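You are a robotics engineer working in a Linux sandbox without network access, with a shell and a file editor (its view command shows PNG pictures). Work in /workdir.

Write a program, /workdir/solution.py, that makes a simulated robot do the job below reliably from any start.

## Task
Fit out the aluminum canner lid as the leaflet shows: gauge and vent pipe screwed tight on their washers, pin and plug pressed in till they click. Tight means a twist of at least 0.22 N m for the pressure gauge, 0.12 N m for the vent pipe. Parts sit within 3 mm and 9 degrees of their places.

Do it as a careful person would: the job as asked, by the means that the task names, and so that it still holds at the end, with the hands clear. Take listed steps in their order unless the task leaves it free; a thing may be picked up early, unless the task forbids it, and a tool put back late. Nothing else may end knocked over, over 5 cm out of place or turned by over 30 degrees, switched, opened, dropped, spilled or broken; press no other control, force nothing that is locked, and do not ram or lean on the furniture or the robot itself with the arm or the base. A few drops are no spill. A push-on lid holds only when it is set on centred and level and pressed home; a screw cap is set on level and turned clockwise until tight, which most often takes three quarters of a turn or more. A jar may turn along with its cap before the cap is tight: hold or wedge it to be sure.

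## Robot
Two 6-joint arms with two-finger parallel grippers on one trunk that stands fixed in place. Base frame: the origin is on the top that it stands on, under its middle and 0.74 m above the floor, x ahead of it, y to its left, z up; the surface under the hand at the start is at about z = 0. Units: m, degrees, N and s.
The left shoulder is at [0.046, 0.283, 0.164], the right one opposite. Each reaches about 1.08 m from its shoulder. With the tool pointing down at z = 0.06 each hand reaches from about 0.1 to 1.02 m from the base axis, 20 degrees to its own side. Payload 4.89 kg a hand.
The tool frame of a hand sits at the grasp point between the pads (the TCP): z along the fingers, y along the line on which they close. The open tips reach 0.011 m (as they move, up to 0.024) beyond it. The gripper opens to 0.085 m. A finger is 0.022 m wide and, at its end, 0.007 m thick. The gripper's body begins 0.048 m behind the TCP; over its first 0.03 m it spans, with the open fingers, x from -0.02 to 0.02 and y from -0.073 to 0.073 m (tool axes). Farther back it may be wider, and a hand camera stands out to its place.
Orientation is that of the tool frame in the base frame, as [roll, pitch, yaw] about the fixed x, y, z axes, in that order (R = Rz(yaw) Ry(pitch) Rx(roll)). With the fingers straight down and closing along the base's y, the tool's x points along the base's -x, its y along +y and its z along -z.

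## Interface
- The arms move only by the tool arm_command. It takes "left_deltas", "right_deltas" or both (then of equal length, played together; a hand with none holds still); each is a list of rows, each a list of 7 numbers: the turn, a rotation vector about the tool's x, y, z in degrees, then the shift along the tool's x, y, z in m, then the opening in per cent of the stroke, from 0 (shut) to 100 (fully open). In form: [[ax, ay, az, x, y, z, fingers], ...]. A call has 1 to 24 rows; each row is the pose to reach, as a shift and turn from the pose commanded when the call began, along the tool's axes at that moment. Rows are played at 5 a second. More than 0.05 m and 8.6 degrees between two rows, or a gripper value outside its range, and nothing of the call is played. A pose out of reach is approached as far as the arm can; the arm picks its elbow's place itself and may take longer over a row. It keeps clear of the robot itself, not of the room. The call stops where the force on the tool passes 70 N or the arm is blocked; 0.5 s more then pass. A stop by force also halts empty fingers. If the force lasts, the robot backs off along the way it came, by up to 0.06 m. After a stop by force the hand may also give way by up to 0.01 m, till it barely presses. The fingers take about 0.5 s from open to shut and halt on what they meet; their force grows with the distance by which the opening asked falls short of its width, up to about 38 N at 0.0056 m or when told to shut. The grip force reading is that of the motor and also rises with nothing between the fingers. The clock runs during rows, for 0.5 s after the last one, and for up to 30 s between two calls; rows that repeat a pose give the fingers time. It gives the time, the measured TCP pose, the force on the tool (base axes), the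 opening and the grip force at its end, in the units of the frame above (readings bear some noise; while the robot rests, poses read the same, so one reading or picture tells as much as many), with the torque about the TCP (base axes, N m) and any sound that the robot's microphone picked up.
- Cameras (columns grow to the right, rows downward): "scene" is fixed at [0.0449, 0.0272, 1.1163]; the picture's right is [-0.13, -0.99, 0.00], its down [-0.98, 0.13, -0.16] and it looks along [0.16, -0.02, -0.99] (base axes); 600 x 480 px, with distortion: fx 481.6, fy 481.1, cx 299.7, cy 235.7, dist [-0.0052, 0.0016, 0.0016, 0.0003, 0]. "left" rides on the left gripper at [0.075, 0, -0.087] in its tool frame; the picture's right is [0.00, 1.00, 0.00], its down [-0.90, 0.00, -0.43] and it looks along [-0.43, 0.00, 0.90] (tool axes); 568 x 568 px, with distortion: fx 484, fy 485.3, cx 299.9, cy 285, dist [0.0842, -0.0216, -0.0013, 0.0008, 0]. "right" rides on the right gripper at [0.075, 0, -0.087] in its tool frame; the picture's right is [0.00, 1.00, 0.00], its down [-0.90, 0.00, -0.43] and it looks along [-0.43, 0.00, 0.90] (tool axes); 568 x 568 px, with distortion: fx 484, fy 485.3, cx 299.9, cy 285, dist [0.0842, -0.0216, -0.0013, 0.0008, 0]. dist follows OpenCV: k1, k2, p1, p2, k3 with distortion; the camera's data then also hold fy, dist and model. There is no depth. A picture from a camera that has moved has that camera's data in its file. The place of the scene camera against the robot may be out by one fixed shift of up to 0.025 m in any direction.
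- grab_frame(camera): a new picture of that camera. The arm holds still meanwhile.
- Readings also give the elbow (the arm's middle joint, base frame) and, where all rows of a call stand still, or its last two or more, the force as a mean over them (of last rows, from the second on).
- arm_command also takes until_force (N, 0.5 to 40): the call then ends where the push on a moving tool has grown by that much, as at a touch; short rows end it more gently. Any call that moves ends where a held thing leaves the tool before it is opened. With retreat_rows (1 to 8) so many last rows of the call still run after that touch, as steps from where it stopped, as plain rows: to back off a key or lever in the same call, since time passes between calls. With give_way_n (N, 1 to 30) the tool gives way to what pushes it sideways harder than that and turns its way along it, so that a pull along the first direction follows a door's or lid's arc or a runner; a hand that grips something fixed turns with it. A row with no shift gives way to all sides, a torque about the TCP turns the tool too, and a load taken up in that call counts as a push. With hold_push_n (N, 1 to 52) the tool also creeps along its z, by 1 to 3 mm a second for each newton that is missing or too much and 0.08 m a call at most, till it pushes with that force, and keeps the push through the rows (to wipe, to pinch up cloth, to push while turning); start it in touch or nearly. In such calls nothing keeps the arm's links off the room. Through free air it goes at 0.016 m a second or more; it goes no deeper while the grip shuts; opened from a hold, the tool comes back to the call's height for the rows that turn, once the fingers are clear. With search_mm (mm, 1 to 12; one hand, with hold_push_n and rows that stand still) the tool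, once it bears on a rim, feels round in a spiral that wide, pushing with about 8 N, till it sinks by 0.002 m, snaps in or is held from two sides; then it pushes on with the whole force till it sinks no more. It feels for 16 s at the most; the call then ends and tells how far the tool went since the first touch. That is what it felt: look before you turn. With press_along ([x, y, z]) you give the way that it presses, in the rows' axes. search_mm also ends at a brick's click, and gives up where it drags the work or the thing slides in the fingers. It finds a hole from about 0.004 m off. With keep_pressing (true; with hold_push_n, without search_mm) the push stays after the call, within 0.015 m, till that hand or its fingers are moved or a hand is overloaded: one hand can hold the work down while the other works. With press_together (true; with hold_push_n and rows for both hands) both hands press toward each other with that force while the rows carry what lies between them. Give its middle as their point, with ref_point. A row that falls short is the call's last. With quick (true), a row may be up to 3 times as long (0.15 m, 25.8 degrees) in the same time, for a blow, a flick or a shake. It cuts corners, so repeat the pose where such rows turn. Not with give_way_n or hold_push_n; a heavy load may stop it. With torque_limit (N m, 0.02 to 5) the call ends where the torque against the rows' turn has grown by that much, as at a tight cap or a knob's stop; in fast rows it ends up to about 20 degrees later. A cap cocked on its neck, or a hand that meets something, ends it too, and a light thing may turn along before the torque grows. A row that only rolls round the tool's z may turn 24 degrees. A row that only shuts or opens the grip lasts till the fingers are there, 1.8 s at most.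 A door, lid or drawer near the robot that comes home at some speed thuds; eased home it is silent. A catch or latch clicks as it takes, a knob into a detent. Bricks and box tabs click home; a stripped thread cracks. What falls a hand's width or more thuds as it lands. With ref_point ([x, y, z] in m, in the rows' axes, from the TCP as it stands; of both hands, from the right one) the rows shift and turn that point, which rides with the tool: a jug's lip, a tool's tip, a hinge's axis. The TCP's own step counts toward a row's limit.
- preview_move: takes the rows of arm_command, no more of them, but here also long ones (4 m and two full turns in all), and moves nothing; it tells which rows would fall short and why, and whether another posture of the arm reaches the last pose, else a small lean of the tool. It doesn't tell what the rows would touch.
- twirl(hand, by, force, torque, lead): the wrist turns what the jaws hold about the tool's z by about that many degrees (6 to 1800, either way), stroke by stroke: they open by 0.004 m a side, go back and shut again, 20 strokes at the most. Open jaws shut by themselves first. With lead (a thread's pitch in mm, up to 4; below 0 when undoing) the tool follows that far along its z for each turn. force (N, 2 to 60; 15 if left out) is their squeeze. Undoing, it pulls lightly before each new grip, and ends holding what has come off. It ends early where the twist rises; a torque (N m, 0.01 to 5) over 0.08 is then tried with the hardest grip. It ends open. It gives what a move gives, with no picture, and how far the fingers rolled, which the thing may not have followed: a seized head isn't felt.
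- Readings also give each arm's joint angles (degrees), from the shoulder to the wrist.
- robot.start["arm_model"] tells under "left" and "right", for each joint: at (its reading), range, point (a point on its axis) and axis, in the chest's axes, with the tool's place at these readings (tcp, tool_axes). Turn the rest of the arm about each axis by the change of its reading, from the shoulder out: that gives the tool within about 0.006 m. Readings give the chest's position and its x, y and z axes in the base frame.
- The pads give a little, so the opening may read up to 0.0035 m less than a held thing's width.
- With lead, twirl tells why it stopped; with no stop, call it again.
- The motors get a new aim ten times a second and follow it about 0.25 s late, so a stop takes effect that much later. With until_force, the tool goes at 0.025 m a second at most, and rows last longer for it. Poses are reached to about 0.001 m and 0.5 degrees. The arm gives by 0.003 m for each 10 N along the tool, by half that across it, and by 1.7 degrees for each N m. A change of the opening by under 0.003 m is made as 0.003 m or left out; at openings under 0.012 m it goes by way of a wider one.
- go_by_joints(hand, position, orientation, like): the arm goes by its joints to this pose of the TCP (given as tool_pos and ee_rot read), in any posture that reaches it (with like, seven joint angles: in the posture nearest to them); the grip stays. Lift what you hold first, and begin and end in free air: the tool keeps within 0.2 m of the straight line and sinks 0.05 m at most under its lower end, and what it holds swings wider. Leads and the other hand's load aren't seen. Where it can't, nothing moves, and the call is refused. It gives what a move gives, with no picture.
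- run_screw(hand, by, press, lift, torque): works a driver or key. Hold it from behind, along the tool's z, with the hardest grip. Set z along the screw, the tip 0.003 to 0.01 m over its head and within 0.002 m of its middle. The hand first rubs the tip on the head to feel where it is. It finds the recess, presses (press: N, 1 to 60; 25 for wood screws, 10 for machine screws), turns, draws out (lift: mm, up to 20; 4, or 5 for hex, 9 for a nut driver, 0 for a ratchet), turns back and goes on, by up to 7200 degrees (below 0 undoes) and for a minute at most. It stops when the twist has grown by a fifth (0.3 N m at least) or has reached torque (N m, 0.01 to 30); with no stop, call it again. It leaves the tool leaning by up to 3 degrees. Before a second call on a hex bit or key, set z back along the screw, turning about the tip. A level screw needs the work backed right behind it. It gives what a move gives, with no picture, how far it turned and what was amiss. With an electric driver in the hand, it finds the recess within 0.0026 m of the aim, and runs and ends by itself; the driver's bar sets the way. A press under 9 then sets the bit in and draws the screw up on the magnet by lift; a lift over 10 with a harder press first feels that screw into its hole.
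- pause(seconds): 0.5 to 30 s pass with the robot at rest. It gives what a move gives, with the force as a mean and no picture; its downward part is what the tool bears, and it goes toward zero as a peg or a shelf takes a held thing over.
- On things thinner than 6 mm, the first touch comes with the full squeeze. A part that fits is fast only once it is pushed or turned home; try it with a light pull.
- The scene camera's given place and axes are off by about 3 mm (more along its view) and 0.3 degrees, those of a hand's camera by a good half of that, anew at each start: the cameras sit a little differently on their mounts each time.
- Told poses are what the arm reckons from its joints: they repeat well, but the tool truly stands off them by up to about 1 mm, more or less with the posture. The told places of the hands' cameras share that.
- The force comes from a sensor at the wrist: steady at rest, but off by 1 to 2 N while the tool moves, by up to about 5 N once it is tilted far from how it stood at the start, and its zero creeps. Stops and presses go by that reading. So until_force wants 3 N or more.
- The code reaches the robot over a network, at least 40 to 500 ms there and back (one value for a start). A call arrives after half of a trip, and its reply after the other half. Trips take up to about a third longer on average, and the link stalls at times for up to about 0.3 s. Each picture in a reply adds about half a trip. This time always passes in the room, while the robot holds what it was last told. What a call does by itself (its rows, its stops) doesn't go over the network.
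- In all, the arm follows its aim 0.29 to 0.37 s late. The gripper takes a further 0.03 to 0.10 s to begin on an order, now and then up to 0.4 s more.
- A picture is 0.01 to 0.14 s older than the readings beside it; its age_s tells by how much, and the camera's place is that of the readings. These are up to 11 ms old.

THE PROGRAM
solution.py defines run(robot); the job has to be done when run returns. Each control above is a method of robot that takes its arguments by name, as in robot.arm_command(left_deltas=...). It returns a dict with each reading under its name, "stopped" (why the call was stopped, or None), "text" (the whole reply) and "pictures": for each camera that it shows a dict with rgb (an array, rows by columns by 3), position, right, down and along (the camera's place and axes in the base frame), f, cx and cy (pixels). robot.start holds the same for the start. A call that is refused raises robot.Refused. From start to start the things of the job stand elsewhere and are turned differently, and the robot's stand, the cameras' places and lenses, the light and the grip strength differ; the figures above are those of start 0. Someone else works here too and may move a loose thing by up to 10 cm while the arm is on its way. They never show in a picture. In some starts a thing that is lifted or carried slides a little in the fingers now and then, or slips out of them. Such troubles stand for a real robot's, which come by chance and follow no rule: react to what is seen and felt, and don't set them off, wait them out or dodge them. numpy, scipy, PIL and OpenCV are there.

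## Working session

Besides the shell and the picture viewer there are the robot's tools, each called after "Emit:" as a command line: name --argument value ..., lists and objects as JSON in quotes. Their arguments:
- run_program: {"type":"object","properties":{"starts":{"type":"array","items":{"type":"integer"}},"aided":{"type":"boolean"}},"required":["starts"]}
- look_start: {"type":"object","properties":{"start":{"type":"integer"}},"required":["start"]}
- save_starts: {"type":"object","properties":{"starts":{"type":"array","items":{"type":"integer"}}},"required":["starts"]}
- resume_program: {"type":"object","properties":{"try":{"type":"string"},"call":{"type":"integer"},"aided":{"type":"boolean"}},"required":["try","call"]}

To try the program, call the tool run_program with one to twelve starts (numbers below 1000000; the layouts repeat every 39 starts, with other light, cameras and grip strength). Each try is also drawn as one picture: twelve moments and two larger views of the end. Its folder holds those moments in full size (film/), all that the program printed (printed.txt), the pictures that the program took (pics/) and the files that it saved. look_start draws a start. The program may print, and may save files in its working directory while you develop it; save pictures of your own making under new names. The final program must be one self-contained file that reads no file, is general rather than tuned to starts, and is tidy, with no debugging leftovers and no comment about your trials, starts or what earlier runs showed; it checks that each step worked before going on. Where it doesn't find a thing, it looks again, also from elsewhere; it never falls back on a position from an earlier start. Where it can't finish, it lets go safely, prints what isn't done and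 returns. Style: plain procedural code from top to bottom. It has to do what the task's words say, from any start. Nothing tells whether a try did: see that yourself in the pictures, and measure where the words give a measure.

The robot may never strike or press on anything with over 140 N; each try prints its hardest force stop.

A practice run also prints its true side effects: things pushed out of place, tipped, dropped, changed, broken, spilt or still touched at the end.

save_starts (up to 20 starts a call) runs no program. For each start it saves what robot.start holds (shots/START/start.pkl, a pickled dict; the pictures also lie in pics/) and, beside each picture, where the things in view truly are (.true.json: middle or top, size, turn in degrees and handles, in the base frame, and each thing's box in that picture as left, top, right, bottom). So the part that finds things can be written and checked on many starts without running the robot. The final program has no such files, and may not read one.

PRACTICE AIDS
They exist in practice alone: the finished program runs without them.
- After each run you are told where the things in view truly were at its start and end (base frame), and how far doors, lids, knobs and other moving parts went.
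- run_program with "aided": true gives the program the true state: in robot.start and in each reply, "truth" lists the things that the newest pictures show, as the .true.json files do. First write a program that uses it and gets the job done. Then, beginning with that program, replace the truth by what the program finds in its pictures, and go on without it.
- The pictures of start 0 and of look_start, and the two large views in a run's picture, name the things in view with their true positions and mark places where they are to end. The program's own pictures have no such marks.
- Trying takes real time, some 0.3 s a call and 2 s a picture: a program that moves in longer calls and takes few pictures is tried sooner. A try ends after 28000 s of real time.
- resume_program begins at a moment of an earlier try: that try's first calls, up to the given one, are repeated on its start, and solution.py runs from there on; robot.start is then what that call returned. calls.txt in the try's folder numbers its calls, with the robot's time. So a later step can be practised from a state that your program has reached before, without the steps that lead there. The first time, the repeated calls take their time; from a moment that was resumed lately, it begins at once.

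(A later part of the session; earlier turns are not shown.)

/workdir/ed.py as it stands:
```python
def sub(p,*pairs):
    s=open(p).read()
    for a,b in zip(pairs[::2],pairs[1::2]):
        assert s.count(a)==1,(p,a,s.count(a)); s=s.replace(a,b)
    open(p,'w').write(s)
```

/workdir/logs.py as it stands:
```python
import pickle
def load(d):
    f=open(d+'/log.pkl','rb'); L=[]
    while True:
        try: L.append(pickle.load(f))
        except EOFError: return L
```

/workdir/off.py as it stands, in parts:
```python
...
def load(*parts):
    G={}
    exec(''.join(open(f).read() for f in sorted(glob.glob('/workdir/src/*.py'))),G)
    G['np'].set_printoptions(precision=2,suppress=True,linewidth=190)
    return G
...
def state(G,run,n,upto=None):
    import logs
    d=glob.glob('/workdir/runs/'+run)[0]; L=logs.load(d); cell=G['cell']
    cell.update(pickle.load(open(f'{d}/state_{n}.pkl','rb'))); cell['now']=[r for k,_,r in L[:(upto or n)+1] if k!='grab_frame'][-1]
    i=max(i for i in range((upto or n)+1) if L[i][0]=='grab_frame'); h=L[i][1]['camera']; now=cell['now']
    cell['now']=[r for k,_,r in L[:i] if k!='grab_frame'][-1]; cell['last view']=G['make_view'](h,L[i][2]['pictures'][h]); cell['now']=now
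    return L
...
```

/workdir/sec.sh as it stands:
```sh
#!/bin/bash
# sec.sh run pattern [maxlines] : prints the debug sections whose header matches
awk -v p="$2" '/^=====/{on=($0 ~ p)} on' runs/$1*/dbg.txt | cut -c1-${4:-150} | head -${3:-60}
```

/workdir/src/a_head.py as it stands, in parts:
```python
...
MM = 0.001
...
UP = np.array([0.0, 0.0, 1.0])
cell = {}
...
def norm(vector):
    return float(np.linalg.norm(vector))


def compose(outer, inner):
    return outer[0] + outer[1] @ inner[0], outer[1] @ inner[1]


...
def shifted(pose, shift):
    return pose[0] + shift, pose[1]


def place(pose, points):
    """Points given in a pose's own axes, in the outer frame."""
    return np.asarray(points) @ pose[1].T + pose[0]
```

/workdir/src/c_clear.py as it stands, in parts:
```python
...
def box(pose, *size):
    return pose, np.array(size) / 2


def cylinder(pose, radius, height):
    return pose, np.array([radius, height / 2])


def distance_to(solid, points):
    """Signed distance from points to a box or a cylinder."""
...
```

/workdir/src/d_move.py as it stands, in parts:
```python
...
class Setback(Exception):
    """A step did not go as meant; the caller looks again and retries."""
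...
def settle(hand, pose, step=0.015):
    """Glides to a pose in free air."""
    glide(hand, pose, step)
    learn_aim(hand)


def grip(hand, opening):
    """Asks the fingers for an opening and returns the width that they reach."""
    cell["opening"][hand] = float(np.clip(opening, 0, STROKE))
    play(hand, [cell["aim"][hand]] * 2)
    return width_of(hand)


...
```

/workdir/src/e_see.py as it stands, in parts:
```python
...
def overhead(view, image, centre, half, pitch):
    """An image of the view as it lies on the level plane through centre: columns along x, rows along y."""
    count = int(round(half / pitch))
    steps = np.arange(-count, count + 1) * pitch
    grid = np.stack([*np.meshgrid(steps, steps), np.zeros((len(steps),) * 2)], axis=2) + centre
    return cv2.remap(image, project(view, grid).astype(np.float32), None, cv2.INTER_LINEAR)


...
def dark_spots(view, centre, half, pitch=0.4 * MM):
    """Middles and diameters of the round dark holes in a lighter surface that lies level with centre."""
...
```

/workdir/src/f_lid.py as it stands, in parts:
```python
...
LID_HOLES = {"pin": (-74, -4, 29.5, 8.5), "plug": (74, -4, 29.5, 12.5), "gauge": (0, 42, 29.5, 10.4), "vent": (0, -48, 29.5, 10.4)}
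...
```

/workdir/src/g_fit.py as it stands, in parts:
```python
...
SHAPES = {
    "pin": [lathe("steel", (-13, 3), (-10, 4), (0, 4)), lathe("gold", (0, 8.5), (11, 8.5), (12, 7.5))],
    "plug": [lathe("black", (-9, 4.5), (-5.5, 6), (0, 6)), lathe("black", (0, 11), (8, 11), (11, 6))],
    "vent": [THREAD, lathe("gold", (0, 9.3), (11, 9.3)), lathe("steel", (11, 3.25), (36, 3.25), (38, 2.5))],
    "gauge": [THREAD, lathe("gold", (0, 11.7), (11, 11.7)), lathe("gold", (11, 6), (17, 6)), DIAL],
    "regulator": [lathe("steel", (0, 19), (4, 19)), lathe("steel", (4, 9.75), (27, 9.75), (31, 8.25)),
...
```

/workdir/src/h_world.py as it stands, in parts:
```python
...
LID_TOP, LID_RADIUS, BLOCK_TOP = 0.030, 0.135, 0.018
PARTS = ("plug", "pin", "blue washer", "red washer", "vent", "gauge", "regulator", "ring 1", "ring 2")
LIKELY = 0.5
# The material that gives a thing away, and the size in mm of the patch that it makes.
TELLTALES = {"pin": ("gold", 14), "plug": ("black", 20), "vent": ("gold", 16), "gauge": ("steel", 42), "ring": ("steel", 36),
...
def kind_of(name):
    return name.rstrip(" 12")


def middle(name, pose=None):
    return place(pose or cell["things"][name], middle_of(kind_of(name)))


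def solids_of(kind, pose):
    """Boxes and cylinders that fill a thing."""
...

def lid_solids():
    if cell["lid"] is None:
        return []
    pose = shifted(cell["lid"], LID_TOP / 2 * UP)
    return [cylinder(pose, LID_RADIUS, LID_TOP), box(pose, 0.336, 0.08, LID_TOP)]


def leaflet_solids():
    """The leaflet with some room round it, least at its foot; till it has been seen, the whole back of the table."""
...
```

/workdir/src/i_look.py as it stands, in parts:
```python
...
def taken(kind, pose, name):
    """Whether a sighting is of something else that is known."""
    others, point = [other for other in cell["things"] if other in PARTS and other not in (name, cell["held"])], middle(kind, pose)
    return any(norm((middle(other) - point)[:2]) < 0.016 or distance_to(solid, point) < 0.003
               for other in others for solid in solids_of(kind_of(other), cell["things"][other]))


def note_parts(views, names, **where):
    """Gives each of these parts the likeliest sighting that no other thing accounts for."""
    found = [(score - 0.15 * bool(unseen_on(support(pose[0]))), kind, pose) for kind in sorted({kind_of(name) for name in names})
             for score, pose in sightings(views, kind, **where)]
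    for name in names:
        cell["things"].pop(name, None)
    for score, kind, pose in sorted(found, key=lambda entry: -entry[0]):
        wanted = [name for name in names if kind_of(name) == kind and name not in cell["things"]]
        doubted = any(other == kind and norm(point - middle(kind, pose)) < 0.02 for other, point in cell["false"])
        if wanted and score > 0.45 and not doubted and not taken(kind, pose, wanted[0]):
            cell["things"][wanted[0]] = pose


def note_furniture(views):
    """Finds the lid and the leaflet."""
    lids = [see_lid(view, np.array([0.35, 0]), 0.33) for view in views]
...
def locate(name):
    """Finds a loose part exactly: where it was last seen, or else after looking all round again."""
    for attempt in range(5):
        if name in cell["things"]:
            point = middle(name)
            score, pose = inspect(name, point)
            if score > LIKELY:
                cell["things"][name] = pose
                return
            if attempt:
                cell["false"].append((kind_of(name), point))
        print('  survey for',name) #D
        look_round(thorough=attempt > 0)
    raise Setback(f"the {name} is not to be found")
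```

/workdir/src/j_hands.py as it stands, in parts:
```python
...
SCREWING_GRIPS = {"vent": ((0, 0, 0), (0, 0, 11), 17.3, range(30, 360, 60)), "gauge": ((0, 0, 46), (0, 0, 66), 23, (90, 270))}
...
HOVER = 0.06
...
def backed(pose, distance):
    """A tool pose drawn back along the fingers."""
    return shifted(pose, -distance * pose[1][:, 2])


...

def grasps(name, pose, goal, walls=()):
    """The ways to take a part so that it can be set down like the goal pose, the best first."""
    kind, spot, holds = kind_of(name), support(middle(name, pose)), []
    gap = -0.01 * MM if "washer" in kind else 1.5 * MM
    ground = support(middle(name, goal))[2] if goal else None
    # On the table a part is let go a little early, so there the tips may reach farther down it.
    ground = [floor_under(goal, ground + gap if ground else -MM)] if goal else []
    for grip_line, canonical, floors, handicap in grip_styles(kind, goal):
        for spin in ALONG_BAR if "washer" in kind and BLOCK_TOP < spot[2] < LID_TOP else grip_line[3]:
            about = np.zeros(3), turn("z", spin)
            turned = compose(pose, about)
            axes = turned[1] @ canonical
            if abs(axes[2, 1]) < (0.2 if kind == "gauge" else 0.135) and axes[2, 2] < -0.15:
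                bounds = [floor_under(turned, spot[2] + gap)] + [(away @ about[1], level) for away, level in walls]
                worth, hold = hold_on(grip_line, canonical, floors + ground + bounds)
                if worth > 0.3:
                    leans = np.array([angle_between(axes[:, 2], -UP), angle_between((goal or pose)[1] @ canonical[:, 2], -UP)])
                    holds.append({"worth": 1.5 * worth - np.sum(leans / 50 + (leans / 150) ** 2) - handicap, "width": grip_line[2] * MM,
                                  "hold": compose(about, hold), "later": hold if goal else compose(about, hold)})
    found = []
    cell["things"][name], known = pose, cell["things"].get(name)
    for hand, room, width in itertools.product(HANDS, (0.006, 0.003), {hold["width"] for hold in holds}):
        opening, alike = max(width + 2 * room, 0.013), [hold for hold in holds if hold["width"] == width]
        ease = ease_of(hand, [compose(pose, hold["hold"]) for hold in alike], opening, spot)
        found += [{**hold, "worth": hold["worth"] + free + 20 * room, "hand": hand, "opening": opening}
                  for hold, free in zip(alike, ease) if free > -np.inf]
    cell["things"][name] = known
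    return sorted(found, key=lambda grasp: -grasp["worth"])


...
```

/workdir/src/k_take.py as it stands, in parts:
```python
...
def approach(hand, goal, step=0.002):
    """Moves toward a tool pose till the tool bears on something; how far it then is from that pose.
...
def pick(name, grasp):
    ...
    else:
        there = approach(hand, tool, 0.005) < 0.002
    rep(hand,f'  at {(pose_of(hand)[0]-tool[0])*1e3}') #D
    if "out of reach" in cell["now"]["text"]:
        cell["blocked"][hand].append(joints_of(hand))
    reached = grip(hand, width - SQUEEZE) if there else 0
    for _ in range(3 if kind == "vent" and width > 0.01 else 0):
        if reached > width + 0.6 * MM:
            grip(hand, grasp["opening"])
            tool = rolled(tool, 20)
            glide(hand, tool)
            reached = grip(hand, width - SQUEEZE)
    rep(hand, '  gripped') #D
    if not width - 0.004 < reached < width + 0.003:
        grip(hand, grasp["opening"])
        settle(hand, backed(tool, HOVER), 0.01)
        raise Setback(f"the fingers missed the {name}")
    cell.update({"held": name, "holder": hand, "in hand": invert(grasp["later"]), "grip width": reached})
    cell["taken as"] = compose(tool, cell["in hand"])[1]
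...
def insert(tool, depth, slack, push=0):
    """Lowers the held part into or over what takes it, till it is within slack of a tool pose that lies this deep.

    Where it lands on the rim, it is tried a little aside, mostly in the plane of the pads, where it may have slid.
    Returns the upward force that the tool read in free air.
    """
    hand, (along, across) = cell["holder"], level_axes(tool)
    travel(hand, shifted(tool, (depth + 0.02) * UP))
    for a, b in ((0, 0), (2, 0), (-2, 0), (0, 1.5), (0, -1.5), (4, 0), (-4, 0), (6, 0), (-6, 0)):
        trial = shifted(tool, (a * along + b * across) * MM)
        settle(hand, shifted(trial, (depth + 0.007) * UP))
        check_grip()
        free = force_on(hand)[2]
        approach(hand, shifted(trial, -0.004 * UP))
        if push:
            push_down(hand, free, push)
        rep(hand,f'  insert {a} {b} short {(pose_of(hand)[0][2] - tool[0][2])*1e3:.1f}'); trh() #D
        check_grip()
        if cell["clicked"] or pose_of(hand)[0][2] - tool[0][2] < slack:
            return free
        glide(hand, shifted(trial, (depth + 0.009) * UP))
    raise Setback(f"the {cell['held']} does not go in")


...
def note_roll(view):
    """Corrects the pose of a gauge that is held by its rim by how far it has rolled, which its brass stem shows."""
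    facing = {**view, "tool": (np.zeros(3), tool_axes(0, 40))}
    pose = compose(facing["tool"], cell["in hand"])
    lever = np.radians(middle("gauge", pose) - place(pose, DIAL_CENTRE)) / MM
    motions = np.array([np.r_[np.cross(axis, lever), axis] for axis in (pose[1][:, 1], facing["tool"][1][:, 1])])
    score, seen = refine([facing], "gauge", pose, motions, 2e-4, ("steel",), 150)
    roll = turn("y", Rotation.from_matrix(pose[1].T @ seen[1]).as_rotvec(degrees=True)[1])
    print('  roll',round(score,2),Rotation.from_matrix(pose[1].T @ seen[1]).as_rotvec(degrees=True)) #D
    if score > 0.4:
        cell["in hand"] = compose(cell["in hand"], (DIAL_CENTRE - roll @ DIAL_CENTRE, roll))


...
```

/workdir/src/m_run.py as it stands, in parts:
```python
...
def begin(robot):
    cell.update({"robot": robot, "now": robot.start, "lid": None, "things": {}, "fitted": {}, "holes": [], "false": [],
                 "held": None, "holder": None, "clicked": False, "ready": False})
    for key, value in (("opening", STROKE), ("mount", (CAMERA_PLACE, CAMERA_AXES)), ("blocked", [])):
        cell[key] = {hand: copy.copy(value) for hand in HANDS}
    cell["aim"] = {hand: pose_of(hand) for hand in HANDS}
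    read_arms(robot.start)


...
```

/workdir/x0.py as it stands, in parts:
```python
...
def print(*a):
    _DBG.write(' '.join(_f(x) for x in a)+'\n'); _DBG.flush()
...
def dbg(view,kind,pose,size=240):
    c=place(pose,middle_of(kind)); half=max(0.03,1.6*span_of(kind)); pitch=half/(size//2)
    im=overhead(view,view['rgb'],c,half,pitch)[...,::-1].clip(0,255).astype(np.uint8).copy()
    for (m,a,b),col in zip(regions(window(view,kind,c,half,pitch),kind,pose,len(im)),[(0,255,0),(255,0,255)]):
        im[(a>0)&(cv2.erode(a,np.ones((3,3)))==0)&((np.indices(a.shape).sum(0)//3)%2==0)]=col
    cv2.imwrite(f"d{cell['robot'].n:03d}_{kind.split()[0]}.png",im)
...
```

View /workdir/v/a.png

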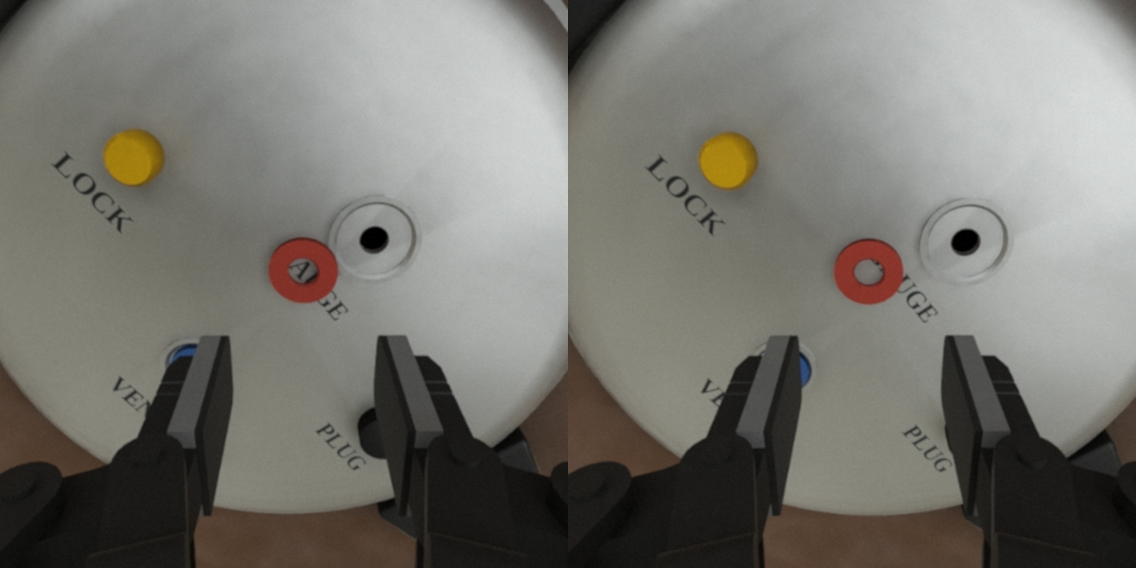

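```bash
cd /workdir && sed -n '/===== gauge/,$p' runs/034_start22/dbg.txt | grep -v -E "tighten|stroke" | cut -c1-170 | head -120; ./sec.sh 034_start26 "ring 1" 14; ./sec.sh 034_start20 plug 30
```

```text
===== gauge # 338 t 859 wall 1853 cpu 56
  inspect gauge 0.86 0.88 [416.9 437.3 11.7] [0.4 0.0 -1.7] 90 2.2
      true-belief [1.1 0.7 0.3] tilt 90 90 yaw -55.0 -55
  pick gauge right 0.73 [-1.1 -1.0 0.0] lean 40 open 0.066 worth 1.41
      true-belief [2.1 1.7 0.3] tilt 90 90 yaw -55.0 -52
  at [ 0.3 -0.4 -0.5] |#354 p [401.9 426.2 23.6] F [0.4 -0.4 0.6] Tz 0.11 w 66.0  
  gripped |#355 p [401.8 426.1 24.0] F [0.4 0.2 0.1] Tz 0.08 w 54.7  
     inhand gripped (tool) [-1.2 0.6 0.6] tilt 90 90 z [0.0 23.0]
     inhand lifted (tool) [-0.7 0.5 1.0] tilt 90 90 z [60.0 83.0]
  peek [-19.3 5.2 80.0] 0
Setback with the gauge: the gauge has slipped out of the fingers.
===== gauge # 358 t 924 wall 1963 cpu 59
  survey for gauge
  inspect gauge 0.84 0.88 [313.3 454.3 11.7] [-0.3 -0.1 1.3] 90 4.3
      true-belief [0.7 0.7 0.3] tilt 90 90 yaw 119.0 -61
  pick gauge right 0.0 [31.3 17.4 0.0] lean 20 open 0.066 worth 1.13
      true-belief [-81.6 -43.7 0.3] tilt 90 90 yaw 120.0 -111
Setback with the gauge: the gauge is no longer where it was.
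===== gauge # 393 t 1023 wall 2144 cpu 68
  survey for gauge
  inspect gauge 0.83 0.86 [261.5 427.8 11.7] [0.0 -0.1 1.3] 90 4.0
      true-belief [1.5 0.2 0.3] tilt 90 90 yaw 120.0 -62
  pick gauge right 0.79 [0.7 0.2 0.0] lean 40 open 0.066 worth -0.11
      true-belief [0.8 -0.0 0.3] tilt 90 90 yaw 120.0 -60
  at [ 0.3 -0.  -0.6] |#429 p [248.5 416.3 23.5] F [-0.1 -0.1 2.9] Tz 0.01 w 66.0  
  gripped |#430 p [248.6 416.1 23.6] F [0.0 -0.4 2.4] Tz 0.01 w 54.1  
     inhand gripped (tool) [-1.7 0.4 0.3] tilt 90 90 z [0.0 23.0]
     inhand lifted (tool) [-1.8 0.2 0.5] tilt 90 90 z [60.0 83.0]
  peek [-9.0 -43.8 30.0] 0
     inhand peek (tool) [-1.0 -0.3 1.2] tilt 1 0 z [35.0 118.0]
  hole [0.4 0.1 0.0]
  roll 0.49 [6.0 16.4 -6.0]
     touch 15.2 push [-0.4 -1.1 4.0] moved 0.1
  insert 0 0 short 11.1 |#441 p [278.7 214.4 76.7] F [-1.8 -3.3 2.4] Tz -0.47 w 54.1  
     inhand  (tool) [0.9 -3.7 -0.9] tilt 15 0 z [12.0 105.0]
     touch 15.1 push [-1.6 0.3 4.4] moved 0.0
  insert 2 0 short 11.2 |#446 p [280.6 214.8 76.8] F [-2.3 -2.4 1.8] Tz -0.38 w 54.1  
     inhand  (tool) [0.5 -3.0 -0.7] tilt 16 0 z [12.0 105.0]
     touch 14.9 push [-0.5 -0.5 4.6] moved 0.1
  insert -2 0 short 10.9 |#451 p [276.8 213.6 76.5] F [-2.4 -2.3 2.5] Tz -0.4 w 53.6  
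     inhand  (tool) [1.2 -3.6 -0.8] tilt 19 0 z [10.0 105.0]
     touch 14.8 push [-0.7 -0.9 5.1] moved -0.1
  insert 0 1.5 short 11.0 |#456 p [278.2 216.2 76.6] F [-1.8 -2.5 2.7] Tz -0.46 w 53.6  
     inhand  (tool) [0.8 -3.5 -1.2] tilt 19 0 z [10.0 105.0]
     touch 14.9 push [-0.2 -0.6 4.2] moved 0.1
  insert 0 -1.5 short 10.8 |#461 p [278.5 213.8 76.4] F [-1.5 -3.7 2.5] Tz -0.49 w 53.6  
     inhand  (tool) [1.2 -3.9 -1.2] tilt 19 0 z [10.0 105.0]
     touch 14.7 push [-0.5 1.5 4.0] moved -0.0
  insert 4 0 short 10.7 |#466 p [282.0 216.1 76.3] F [-2.8 -3.0 2.2] Tz -0.5 w 53.6  
     inhand  (tool) [1.2 -4.0 -1.6] tilt 19 0 z [10.0 105.0]
     touch 14.8 push [-1.1 -0.2 5.1] moved 0.0
  insert -4 0 short 10.9 |#471 p [274.4 213.7 76.5] F [-2.5 -2.3 2.6] Tz -0.42 w 53.6  
     inhand  (tool) [1.1 -3.8 -1.2] tilt 19 0 z [10.0 105.0]
     touch 14.9 push [-0.9 0.0 4.9] moved 0.0
  insert 6 0 short 10.8 |#476 p [284.8 215.5 76.4] F [-2.4 -2.8 2.8] Tz -0.45 w 53.2  
     inhand  (tool) [1.3 -3.5 -0.9] tilt 19 0 z [10.0 105.0]
     touch 14.6 push [0.1 1.0 4.3] moved 0.2
  insert -6 0 short 10.4 |#481 p [273.3 213.5 76.0] F [-1.9 -2.7 2.5] Tz -0.48 w 53.2  
     inhand  (tool) [1.7 -4.2 -1.6] tilt 19 0 z [10.0 105.0]
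Setback with the gauge: the gauge does not go in.
===== gauge # 483 t 1196 wall 2501 cpu 78
  inspect gauge 0.84 0.88 [407.0 400.0 11.7] [-0.4 0.1 1.5] 90 4.1
      true-belief [0.0 0.0 0.3] tilt 90 90 yaw 111.0 -68
  pick gauge right 0.67 [-0.4 0.1 0.0] lean 40 open 0.066 worth 1.4
      true-belief [0.4 -0.0 0.3] tilt 90 90 yaw 111.0 -67
  at [-0.  -0.8 -0.5] |#506 p [389.6 392.2 23.6] F [0.0 -0.3 -0.6] Tz 0.09 w 66.5  
  gripped |#507 p [389.5 392.3 23.7] F [-0.6 -0.8 0.1] Tz 0.07 w 54.7  
     inhand gripped (tool) [-1.4 0.2 0.3] tilt 90 90 z [0.0 23.0]
     inhand lifted (tool) [-0.8 0.2 0.7] tilt 90 90 z [60.0 83.0]
  peek [-19.3 5.2 80.0] 0
     inhand peek (tool) [-0.4 0.3 0.8] tilt 1 0 z [86.0 168.0]
  hole [-0.2 0.4 0.0]
  roll 0.0 [0.0 0.0 0.0]
     touch 5.2 push [-0.5 -0.8 3.7] moved 0.0
  insert 0 0 short 1.2 |#518 p [277.8 211.1 67.4] F [-2.3 -2.5 2.6] Tz -0.44 w 54.7  
     inhand  (tool) [0.0 0.4 1.2] tilt 1 0 z [7.0 89.0]
  inspect gauge 0.85 0.86 [265.5 213.7 47.5] [-0.2 0.3 2.1] 0 0.6
      true-belief [-0.5 0.3 0.5] tilt 0 0 yaw 75.0 77
  face 1.0 0.0 0.61
  pick gauge right 0.95 [-0.1 0.7 0.0] lean 0 open 0.035 worth 3.99
      true-belief [-0.4 -0.4 0.5] tilt 0 0 yaw 75.0 76
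  at [ 0.4 -0.5 -0. ] |#530 p [265.9 213.2 83.5] F [0.3 -0.1 0.8] Tz 0.0 w 34.8  
  gripped |#531 p [265.9 213.3 83.7] F [0.0 -0.9 1.0] Tz 0.01 w 23.1  
     inhand gripped (tool) [-0.8 0.1 -0.3] tilt 0 0 z [7.0 89.0]
     inhand lifted (tool) [-1.1 0.1 0.3] tilt 0 0 z [66.0 148.0]
  peek [20.0 1.2 30.0] 0
     inhand peek (tool) [-1.0 -0.0 -0.3] tilt 0 0 z [52.0 133.0]
  seen red washer 0.78 [0.4 0.5 0.0]
  offset [0.7 0.3 0.0]
     touch 11.2 push [-2.0 -0.3 1.1] moved 0.1
     touch 7.1 push [-1.8 -0.7 4.2] moved 0.1
  insert 0 0 short 3.1 |#541 p [228.6 -4.1 101.6] F [-0.7 0.2 -2.1] Tz 0.0 w 22.8  
     inhand  (tool) [-0.2 0.1 -0.4] tilt 0 0 z [25.0 106.0]
     SEATED gauge true-belief [-0.7 -0.6 0.5] tilt 0 0 yaw 1.0 1
===== regulator # 580 t 1447 wall 3158 cpu 84
  inspect regulator 0.62 0.68 [289.9 -57.7 44.1] [0.4 1.5 -2.0] 103 7.0
      true-belief [-105.9 -408.3 -20.1] tilt 0 103 yaw 65.0 119
  pick regulator right 0.76 [2.1 0.7 0.0] lean 50 open 0.032 worth 0.91
      true-belief [-108.4 -410.5 -18.1] tilt 0 110 yaw 65.0 120
  at [ 0.3 -0.2  0.1] |#588 p [298.8 -51.9 55.8] F [-0.8 -2.4 -0.1] Tz -0.27 w 31.3  
  gripped |#589 p [298.1 -52.0 56.2] F [-3.0 -3.4 2.6] Tz -0.3 w 10.9  
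Setback with the regulator: the fingers missed the regulator.
===== regulator # 592 t 1469 wall 3195 cpu 85
  inspect regulator 0.57 0.69 [292.1 -54.5 44.1] [-0.2 -1.5 -4.5] 103 12.6
      true-belief [-108.1 -411.5 -20.1] tilt 0 103 yaw 65.0 111
  pick regulator left 0.44 [1.6 1.0 0.0] lean 43 open 0.032 worth 0.51
      true-belief [-109.5 -411.1 -15.7] tilt 0 113 yaw 65.0 120
  at [ 0.2 -0.4  0.3] |#604 p [300.0 -52.2 57.2] F [0.6 0.8 0.3] Tz 0.12 w 31.6  
  gripped |#605 p [298.3 -52.5 58.2] F [-3.2 0.5 3.9] Tz 0.11 w 11.2  
Setback with the regulator: the fingers missed the regulator.
===== regulator # 608 t 1512 wall 3262 cpu 87
  inspect regulator 0.56 0.72 [311.1 -57.8 44.1] [0.6 0.2 -5.2] 103 13.3
      true-belief [-127.1 -408.2 -20.1] tilt 0 103 yaw 65.0 -140
  pick regulator right 0.77 [0.2 -0.0 0.0] lean 14 open 0.032 worth 2.97
      true-belief [-127.9 -408.3 -14.9] tilt 0 114 yaw 65.0 -131
  at [-0.6  0.   0.7] |#620 p [311.3 -57.4 60.3] F [0.6 -0.6 0.1] Tz 0.02 w 31.3  
  gripped |#621 p [311.3 -57.4 60.3] F [0.2 -0.3 0.3] Tz 0.04 w 18.4  
     inhand gripped (tool) [169.4 388.0 62.8] tilt 0 114 z [0.0 47.0]
     inhand lifted (tool) [155.6 387.5 119.7] tilt 0 114 z [0.0 47.0]
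Setback with the regulator: the regulator has slipped out of the fingers.
===== ring 1 # 357 t 901 wall 2126 cpu 36
  inspect ring 1 0.9 0.91 [471.7 340.6 5.0] [0.2 -0.1 -0.7] 0 0.0
      true-belief [0.3 0.4 0.0] tilt 0 0 yaw 57.0 0
  pick ring 1 left 0.91 [-0.3 0.0 0.0] lean 0 open 0.052 worth 3.38
      true-belief [0.5 0.3 0.0] tilt 0 0 yaw 57.0 0
  at [0.4 0.4 0.5] |#369 p [476.1 341.0 24.5] F [0.2 -0.1 0.3] Tz 0.0 w 52.0  
  gripped |#370 p [476.1 341.0 24.5] F [0.3 0.3 0.3] Tz 0.0 w 30.8  
Setback with the ring 1: the fingers missed the ring 1.
===== ring 1 # 373 t 947 wall 2212 cpu 39
  survey for ring 1
  inspect ring 1 0.9 0.9 [565.8 359.8 5.0] [0.1 0.1 -0.2] 0 0.0
      true-belief [0.2 0.2 0.0] tilt 0 0 yaw 61.0 0
  pick ring 1 left 0.91 [0.1 0.0 0.0] lean 0 open 0.052 worth 3.45
      true-belief [0.1 0.2 0.0] tilt 0 0 yaw 61.0 0
===== plug # 1 t 1 wall 1 cpu 0
mount right 32 [-0.5 0.2 1.0 -0.1 0.1 0.0 291.3 -118.8 -176.2] 0.22
mount left 32 [-0.9 -0.6 1.1 -0.3 0.0 -0.0 291.4 -118.0 -176.0] 0.23
{'leaflet': [541, -196, 50], 'block 1': [291, 150, 9], 'block 2': [266, -354, 9], 'gauge': [202, 245, 12], 'ring 1': [488, 84, 5], 'ring 2': [440, 266
===== plug # 63 t 168 wall 312 cpu 12
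  inspect plug 0.78 0.8 [201.1 -466.5 10.0] [0.3 0.0 1.1] 0 0.0
      true-belief [0.9 0.5 0.0] tilt 0 0 yaw -24.0 0
  pick plug left 0.71 [0.8 0.3 0.0] lean 30 open 0.034 worth 1.55
      true-belief [0.2 0.2 0.0] tilt 0 0 yaw -24.0 0
  at [ 0.4 -0.3  0.2] |#79 p [203.9 -464.3 37.3] F [-1.8 -0.9 0.4] Tz 0.06 w 34.6  
  gripped |#80 p [204.0 -464.2 37.2] F [-1.8 -0.7 0.0] Tz 0.08 w 20.9  
     inhand gripped (tool) [0.1 -0.8 0.1] tilt 0 0 z [0.0 20.0]
     inhand lifted (tool) [-0.2 -0.5 0.2] tilt 0 0 z [60.0 80.0]
  peek [0.0 0.0 30.0] 0
     inhand peek (tool) [0.8 0.1 -0.5] tilt 0 0 z [50.0 71.0]
  offset None
  find_lid ['pin', 'plug', 'vent'] [-0.7 -0.3 0.0]
  peek [0.0 0.0 30.0] 0
     inhand peek (tool) [1.3 -0.5 -0.7] tilt 0 0 z [51.0 71.0]
  offset None
  find_lid ['pin', 'plug', 'vent'] [0.5 0.2 0.0]
  peek [0.0 0.0 30.0] 0
     inhand peek (tool) [0.9 -0.6 -0.3] tilt 1 0 z [51.0 71.0]
  offset None
  find_lid ['pin', 'plug', 'vent'] [0.4 -0.1 0.0]
Setback with the plug: the seat of the plug is not to be seen.
===== plug # 94 t 265 wall 502 cpu 16
  inspect plug 0.85 0.85 [424.6 -324.0 10.0] [0.1 -0.0 -0.7] 0 0.0
      true-belief [-0.6 -1.0 0.0] tilt 0 0 yaw 50.0 0
  pick plug left 0.85 [0.2 0.2 0.0] lean 0 open 0.034 worth 3.18
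```

```bash
cd /workdir && cat > t35.py <<'E'
import glob,re,collections,numpy as np,sys
R=collections.defaultdict(list)
for f in sorted(glob.glob(sys.argv[1]+'/dbg.txt')):
    T=open(f).read().split('\n')
    for a,b in zip(T,T[1:]):
        m=re.match(r'  inspect (.*?) ([-\d.]+) ([-\d.]+) \[(.*?)\] \[(.*?)\] (\d+)',a); n=re.search(r'true-belief \[(.*?)\] tilt (\d+) (\d+)',b)
        if m and n:
            e=np.linalg.norm([float(x) for x in n[1].split()]); z=float(m[4].split()[2])
            R[m[1].rstrip(' 12')].append((float(m[2]),float(m[3]),e,abs(int(n[2])-int(n[3])),z,f[5:16]))
for k,v in R.items():
    good=sorted((round(max(x[0],x[1]) if x[1]>x[0]+.05 else x[0],2),x[4]) for x in v if x[2]<4); bad=sorted(((x[1] if x[1]>x[0]+.05 else x[0]),round(x[2]),x[4],x[5]) for x in v if x[2]>=4)
    print(k,len(good),'lowest good',good[:7],'median',good[len(good)//2][0]); print('    bad',bad[-6:])
E
python t35.py 'runs/03[1-4]*'; grep -h -A2 "  roll" runs/03[34]*/dbg.txt | grep -E "roll|inhand|insert" | cut -c1-70 | head -60
```

```text
plug 48 lowest good [(0.75, 10.0), (0.76, 10.0), (0.78, 10.0), (0.78, 10.0), (0.81, 11.0), (0.81, 11.0), (0.82, 10.0)] median 0.86
    bad []
pin 57 lowest good [(0.77, 8.5), (0.78, 8.5), (0.78, 8.5), (0.79, 8.5), (0.79, 8.5), (0.82, 8.5), (0.82, 8.5)] median 0.88
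    bad []
blue washer 32 lowest good [(0.77, 27.5), (0.78, 27.5), (0.78, 27.5), (0.78, 27.5), (0.78, 27.5), (0.78, 27.5), (0.79, 27.5)] median 0.8
    bad []
red washer 37 lowest good [(0.79, 27.5), (0.8, 1.5), (0.8, 1.5), (0.8, 27.5), (0.81, 27.5), (0.81, 27.5), (0.81, 31.5)] median 0.83
    bad []
vent 73 lowest good [(0.54, 31.5), (0.62, 31.5), (0.62, 31.5), (0.62, 31.5), (0.64, 31.5), (0.66, 31.5), (0.66, 31.5)] median 0.78
    bad [(0.36, 23, 9.3, '032_start2/')]
gauge 72 lowest good [(0.77, 47.5), (0.77, 47.5), (0.78, 40.5), (0.78, 47.5), (0.78, 47.5), (0.78, 47.5), (0.79, 11.7)] median 0.83
    bad [(0.29, 333, 11.7, '034_start19'), (0.58, 17, 47.5, '034_start19'), (0.58, 26, 11.7, '034_start19'), (0.61, 18, 47.5, '034_start19'), (0.77, 5, 11.7, '031_start17'), (0.86, 5, 11.7, '034_start28')]
regulator 27 lowest good [(0.59, 23.5), (0.59, 23.5), (0.6, 23.5), (0.71, 23.5), (0.72, 23.5), (0.72, 23.5), (0.73, 23.5)] median 0.76
    bad [(0.38, 486, 14.1, '034_start0/'), (0.68, 422, 44.1, '034_start22'), (0.69, 426, 44.1, '034_start22'), (0.7, 422, 44.1, '034_start22'), (0.72, 426, 44.1, '034_start22'), (0.72, 428, 44.1, '034_start22')]
ring 53 lowest good [(0.86, 5.0), (0.87, 5.0), (0.88, 5.0), (0.88, 5.0), (0.88, 5.0), (0.88, 5.0), (0.88, 5.0)] median 0.9
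    bad []
  roll 0.5 [-1.9 -0.3 0.0]
  insert 0 0 short 2.5 |#103 p [291.5 149.7 68.7] F [-0.4 -0.4 -0.5] T
  roll 0.0 [0.0 0.0 0.0]
  insert 0 0 short 1.5 |#82 p [339.8 194.7 61.0] F [-3.3 1.4 5.6] Tz -
  roll 0.0 [0.0 0.0 0.0]
  insert 0 0 short 1.0 |#86 p [224.8 -372.3 62.3] F [1.1 -2.2 0.2] Tz 
  roll 0.69 [-2.6 0.7 0.0]
  roll 0.67 [-6.0 -0.8 0.0]
  insert 0 0 short 2.5 |#87 p [381.0 191.7 68.7] F [0.7 -2.1 0.7] Tz 0
  roll 0.0 [0.0 0.0 0.0]
  insert 0 0 short 1.5 |#83 p [341.4 300.5 67.7] F [1.5 1.9 3.4] Tz 0.
  roll 0.5 [-1.9 0.3 -0.0]
  insert 0 0 short 2.2 |#312 p [291.5 150.1 68.4] F [0.2 -1.5 -1.0] Tz
  roll 0.0 [0.0 0.0 0.0]
  insert 0 0 short -4.0 |#269 p [396.0 188.9 59.2] F [-3.1 -1.3 -1.7] 
     inhand  (tool) [-18.9 -10.1 -12.2] tilt 137 0 z [18.0 115.0]
  roll 0.0 [0.0 0.0 0.0]
  insert 0 0 short 0.9 |#295 p [292.2 146.2 64.1] F [1.6 -2.3 1.2] Tz 
  roll 0.72 [-3.2 0.7 -0.0]
  insert 0 0 short 2.3 |#258 p [379.5 94.5 68.5] F [2.9 -1.6 0.5] Tz 0
  roll 0.49 [6.0 16.4 -6.0]
  insert 0 0 short 11.1 |#441 p [278.7 214.4 76.7] F [-1.8 -3.3 2.4] T
  roll 0.0 [0.0 0.0 0.0]
  insert 0 0 short 1.2 |#518 p [277.8 211.1 67.4] F [-2.3 -2.5 2.6] Tz
  roll 0.71 [-3.7 0.4 2.1]
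  insert 0 0 short 2.2 |#256 p [316.5 95.3 67.7] F [0.8 0.4 0.5] Tz 0.
  roll 0.0 [0.0 0.0 0.0]
  insert 0 0 short -0.5 |#272 p [401.1 202.4 59.0] F [-1.7 -1.6 -2.3] 
  roll 0.7 [-2.7 0.3 -0.0]
  insert 0 0 short 2.0 |#259 p [393.1 152.6 68.2] F [0.7 0.9 1.9] Tz 0
  roll 0.68 [-4.4 -2.8 -1.2]
  insert 0 0 short 2.3 |#277 p [400.6 201.6 68.4] F [-0.4 -1.2 0.7] Tz
```

```bash
cd /workdir && cat > t36.py <<'E'
import off,numpy as np,cv2
G=off.load(); globals().update({k:v for k,v in G.items() if not k.startswith('__')})
ims=[]
import logs,glob
L=logs.load('runs/034_start20'); gs=[i for i,(n,k,r) in enumerate(L) if n=='grab_frame' and 80<i<94]; print(gs)
for i in gs[:2]:
    off.state(G,'034_start20',63,i); v=cell['last view']; ims.append(v['rgb'][...,::-1].clip(0,255).astype(np.uint8))
    mark=place(cell['lid'],[.074,-.004,.0295]); print([(np.round((p-mark)*1e3,1),round(s*1e3,1)) for p,s in dark_spots(v,mark,0.15)])
    if i==gs[0]: big=overhead(v,v['rgb'],mark,0.021,0.021/283.5)[:568,:568,::-1].clip(0,255).astype(np.uint8)
cv2.imwrite('v/a.png',np.hstack(ims+[cv2.resize(big,(568,568))]))
E
python t36.py
```

```text
[83, 85, 87, 89, 91, 93]
[(array([ 48.5, -67.1,   0. ]), np.float64(6.9))]
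[(array([ 119.6, -104.6,    0. ]), np.float64(6.8)), (array([-0.7, -0.2,  0. ]), np.float64(12.1)), (array([146.8,  10.1,   0. ]), np.float64(7.8)), (array([70.1, 48.9,  0. ]), np.float64(9.9))]
```

View /workdir/v/a.png

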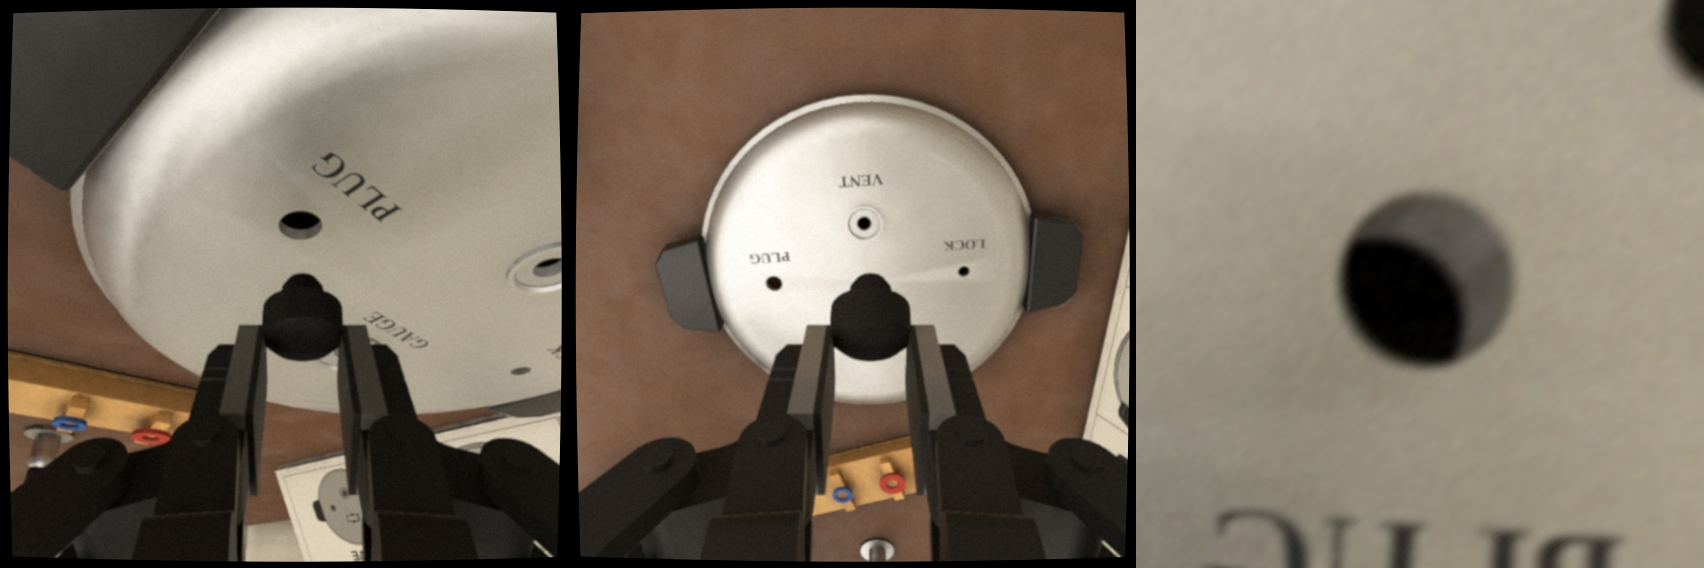

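```bash
cd /workdir && cat > e1.py <<'E'
from ed import sub
sub('src/h_world.py',
'''    pose = shifted(cell["lid"], LID_TOP / 2 * UP)
    return [cylinder(pose, LID_RADIUS, LID_TOP), box(pose, 0.336, 0.08, LID_TOP)]
''','''    pose = shifted(cell["lid"], LID_TOP / 2 * UP)
    rims = [cylinder((place(cell["lid"], np.array(LID_HOLES[hole][:3]) * MM), np.eye(3)), radius, 0.005)
            for hole, radius in (("gauge", 0.017), ("vent", 0.014))]
    return [cylinder(pose, LID_RADIUS, LID_TOP), box(pose, 0.336, 0.08, LID_TOP), *rims]
''',
'''def lid_solids():
''','''def lid_solids():
    """The lid's body, its handles and the rims round the washers' recesses."""
''')
sub('src/i_look.py',
'''    others, point = [other for other in cell["things"] if other in PARTS and other not in (name, cell["held"])], middle(kind, pose)
    return any(norm((middle(other) - point)[:2]) < 0.016 or distance_to(solid, point) < 0.003
               for other in others for solid in solids_of(kind_of(other), cell["things"][other]))
''','''    point = middle(kind, pose)
    for other in set(cell["things"]) & set(PARTS) - {name, cell["held"]}:
        known = kind_of(other), cell["things"][other]
        if norm((middle(other) - point)[:2]) < 0.016 or any(distance_to(solid, point) < 0.003 for solid in solids_of(*known)):
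            return True
        for mine, theirs in itertools.product(SHAPES[kind], SHAPES[known[0]]):
            apart = place(pose, mine[1].mean(axis=0)) - place(known[1], theirs[1].mean(axis=0))
            if mine[0] == theirs[0] and norm(apart[:2]) < 0.013:
                return True
    return False
''',
'''    """Gives each of these parts the likeliest sighting that no other thing accounts for."""''',
'''    """Gives each of these parts the likeliest sighting that no other thing accounts for, or else the place that it had."""''',
'''    for name in names:
        cell["things"].pop(name, None)
''','''    before = {name: cell["things"].pop(name) for name in names if name in cell["things"]}
''',
'''            cell["things"][wanted[0]] = pose
''','''            cell["things"][wanted[0]] = pose
    for name, pose in before.items():
        if name not in cell["things"] and not taken(kind_of(name), pose, name):
            cell["things"][name] = pose
''',
'''            if score > LIKELY:
                cell["things"][name] = pose
                return
            if attempt:
                cell["false"].append((kind_of(name), point))
''','''            if score > max(LIKELY, SURE.get(kind_of(name), 0.68) - 0.05 * attempt) and not taken(kind_of(name), pose, name):
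                cell["things"][name] = pose
                return
            del cell["things"][name]
            if attempt and score < LIKELY:
                cell["false"].append((kind_of(name), point))
''')
sub('src/h_world.py','''LIKELY = 0.5
''','''LIKELY, SURE = 0.5, {"vent": 0.55, "regulator": 0.55}
''')
sub('src/j_hands.py',
'''                  for hold, free in zip(alike, ease) if free > -np.inf]
''','''                  for hold, free in zip(alike, ease) if free > -np.inf and not missed_before(compose(pose, hold["hold"]), opening)]
''',
'''def grasps(name, pose, goal, walls=()):''','''def missed_before(tool, opening):
    """Whether fingers that stood much like this have failed to get hold."""
    return any(norm(tool[0] - other[0]) < 0.008 and abs(opening - width) < MM and np.abs(np.sum(tool[1] * other[1], axis=0)).min() > 0.93
               for other, width in cell["missed"])


def grasps(name, pose, goal, walls=()):''')
sub('src/k_take.py',
'''        grip(hand, grasp["opening"])
        settle(hand, backed(tool, HOVER), 0.01)
''','''        cell["missed"].append((compose(pose, hold), grasp["opening"]))
        grip(hand, grasp["opening"])
        settle(hand, backed(tool, HOVER), 0.01)
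''',
'''    if score > 0.4:
        cell["in hand"]''','''    if score > 0.6:
        cell["in hand"]''',
'''        approach(hand, shifted(trial, -0.004 * UP))
''','''        if approach(hand, shifted(trial, -0.005 * UP)) < MM and cell["held"] in SCREWING_GRIPS:
            raise Setback(f"the {cell['held']} meets nothing where it should")
''')
sub('src/m_run.py','''"holes": [], "false": [],
''','''"holes": [], "false": [], "missed": [],
''')
E
python e1.py; sed -n '/^def peek/,/^def hole_near/p' src/k_take.py | head -30; python t33.py
```

```text
def peek(tool, target):
    """A picture from near a tool pose that shows the target past the fingers and what they hold."""
    hand, load = cell["holder"], solids_of(kind_of(cell["held"]), cell["in hand"])
    ring, (along, across) = target + 0.011 * np.array([direction(angle) for angle in range(0, 360, 60)]), level_axes(tool)
    shifts = [up * UP + a * along + b * across for up in (0.03, 0.05, 0.08, 0.11)
              for a in (0, -0.02, 0.02, -0.04, 0.04, -0.07, 0.07) for b in (0, -0.04, 0.04, -0.07, 0.07)]
    for shift, tip in sorted(itertools.product(shifts, (0, -20, -40)), key=lambda entry: norm(entry[0]) - entry[1] / 600):
        trial = {**cell["last view"], "hand": hand, "tool": (tool[0] + shift, tool[1] @ turn("y", tip)), "width": width_of(hand)}
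        blinds = [(compose(trial["tool"], pose), half) for pose, half in load]
        blinds += solids_of("gauge", cell["things"]["gauge"]) if "gauge" in cell["fitted"] else []
        if (np.abs(project(trial, ring) - 284).max() < 250 and shown_in(trial, ring).all()
                and in_line_of_sight(camera_of(trial)[0], ring, blinds).all()
                and clearance(hand, inverse(hand, *trial["tool"]), width_of(hand), known_solids(), load_balls(hand))[0] > 0.008):
            print('  peek', shift*1e3, tip) #D
            travel(hand, trial["tool"])
            check_grip()
            view = snap(hand)
            trh('peek') #D
            return view
    raise Setback("there is no way to see where the part goes")


def hole_near(view, point, reach):
```

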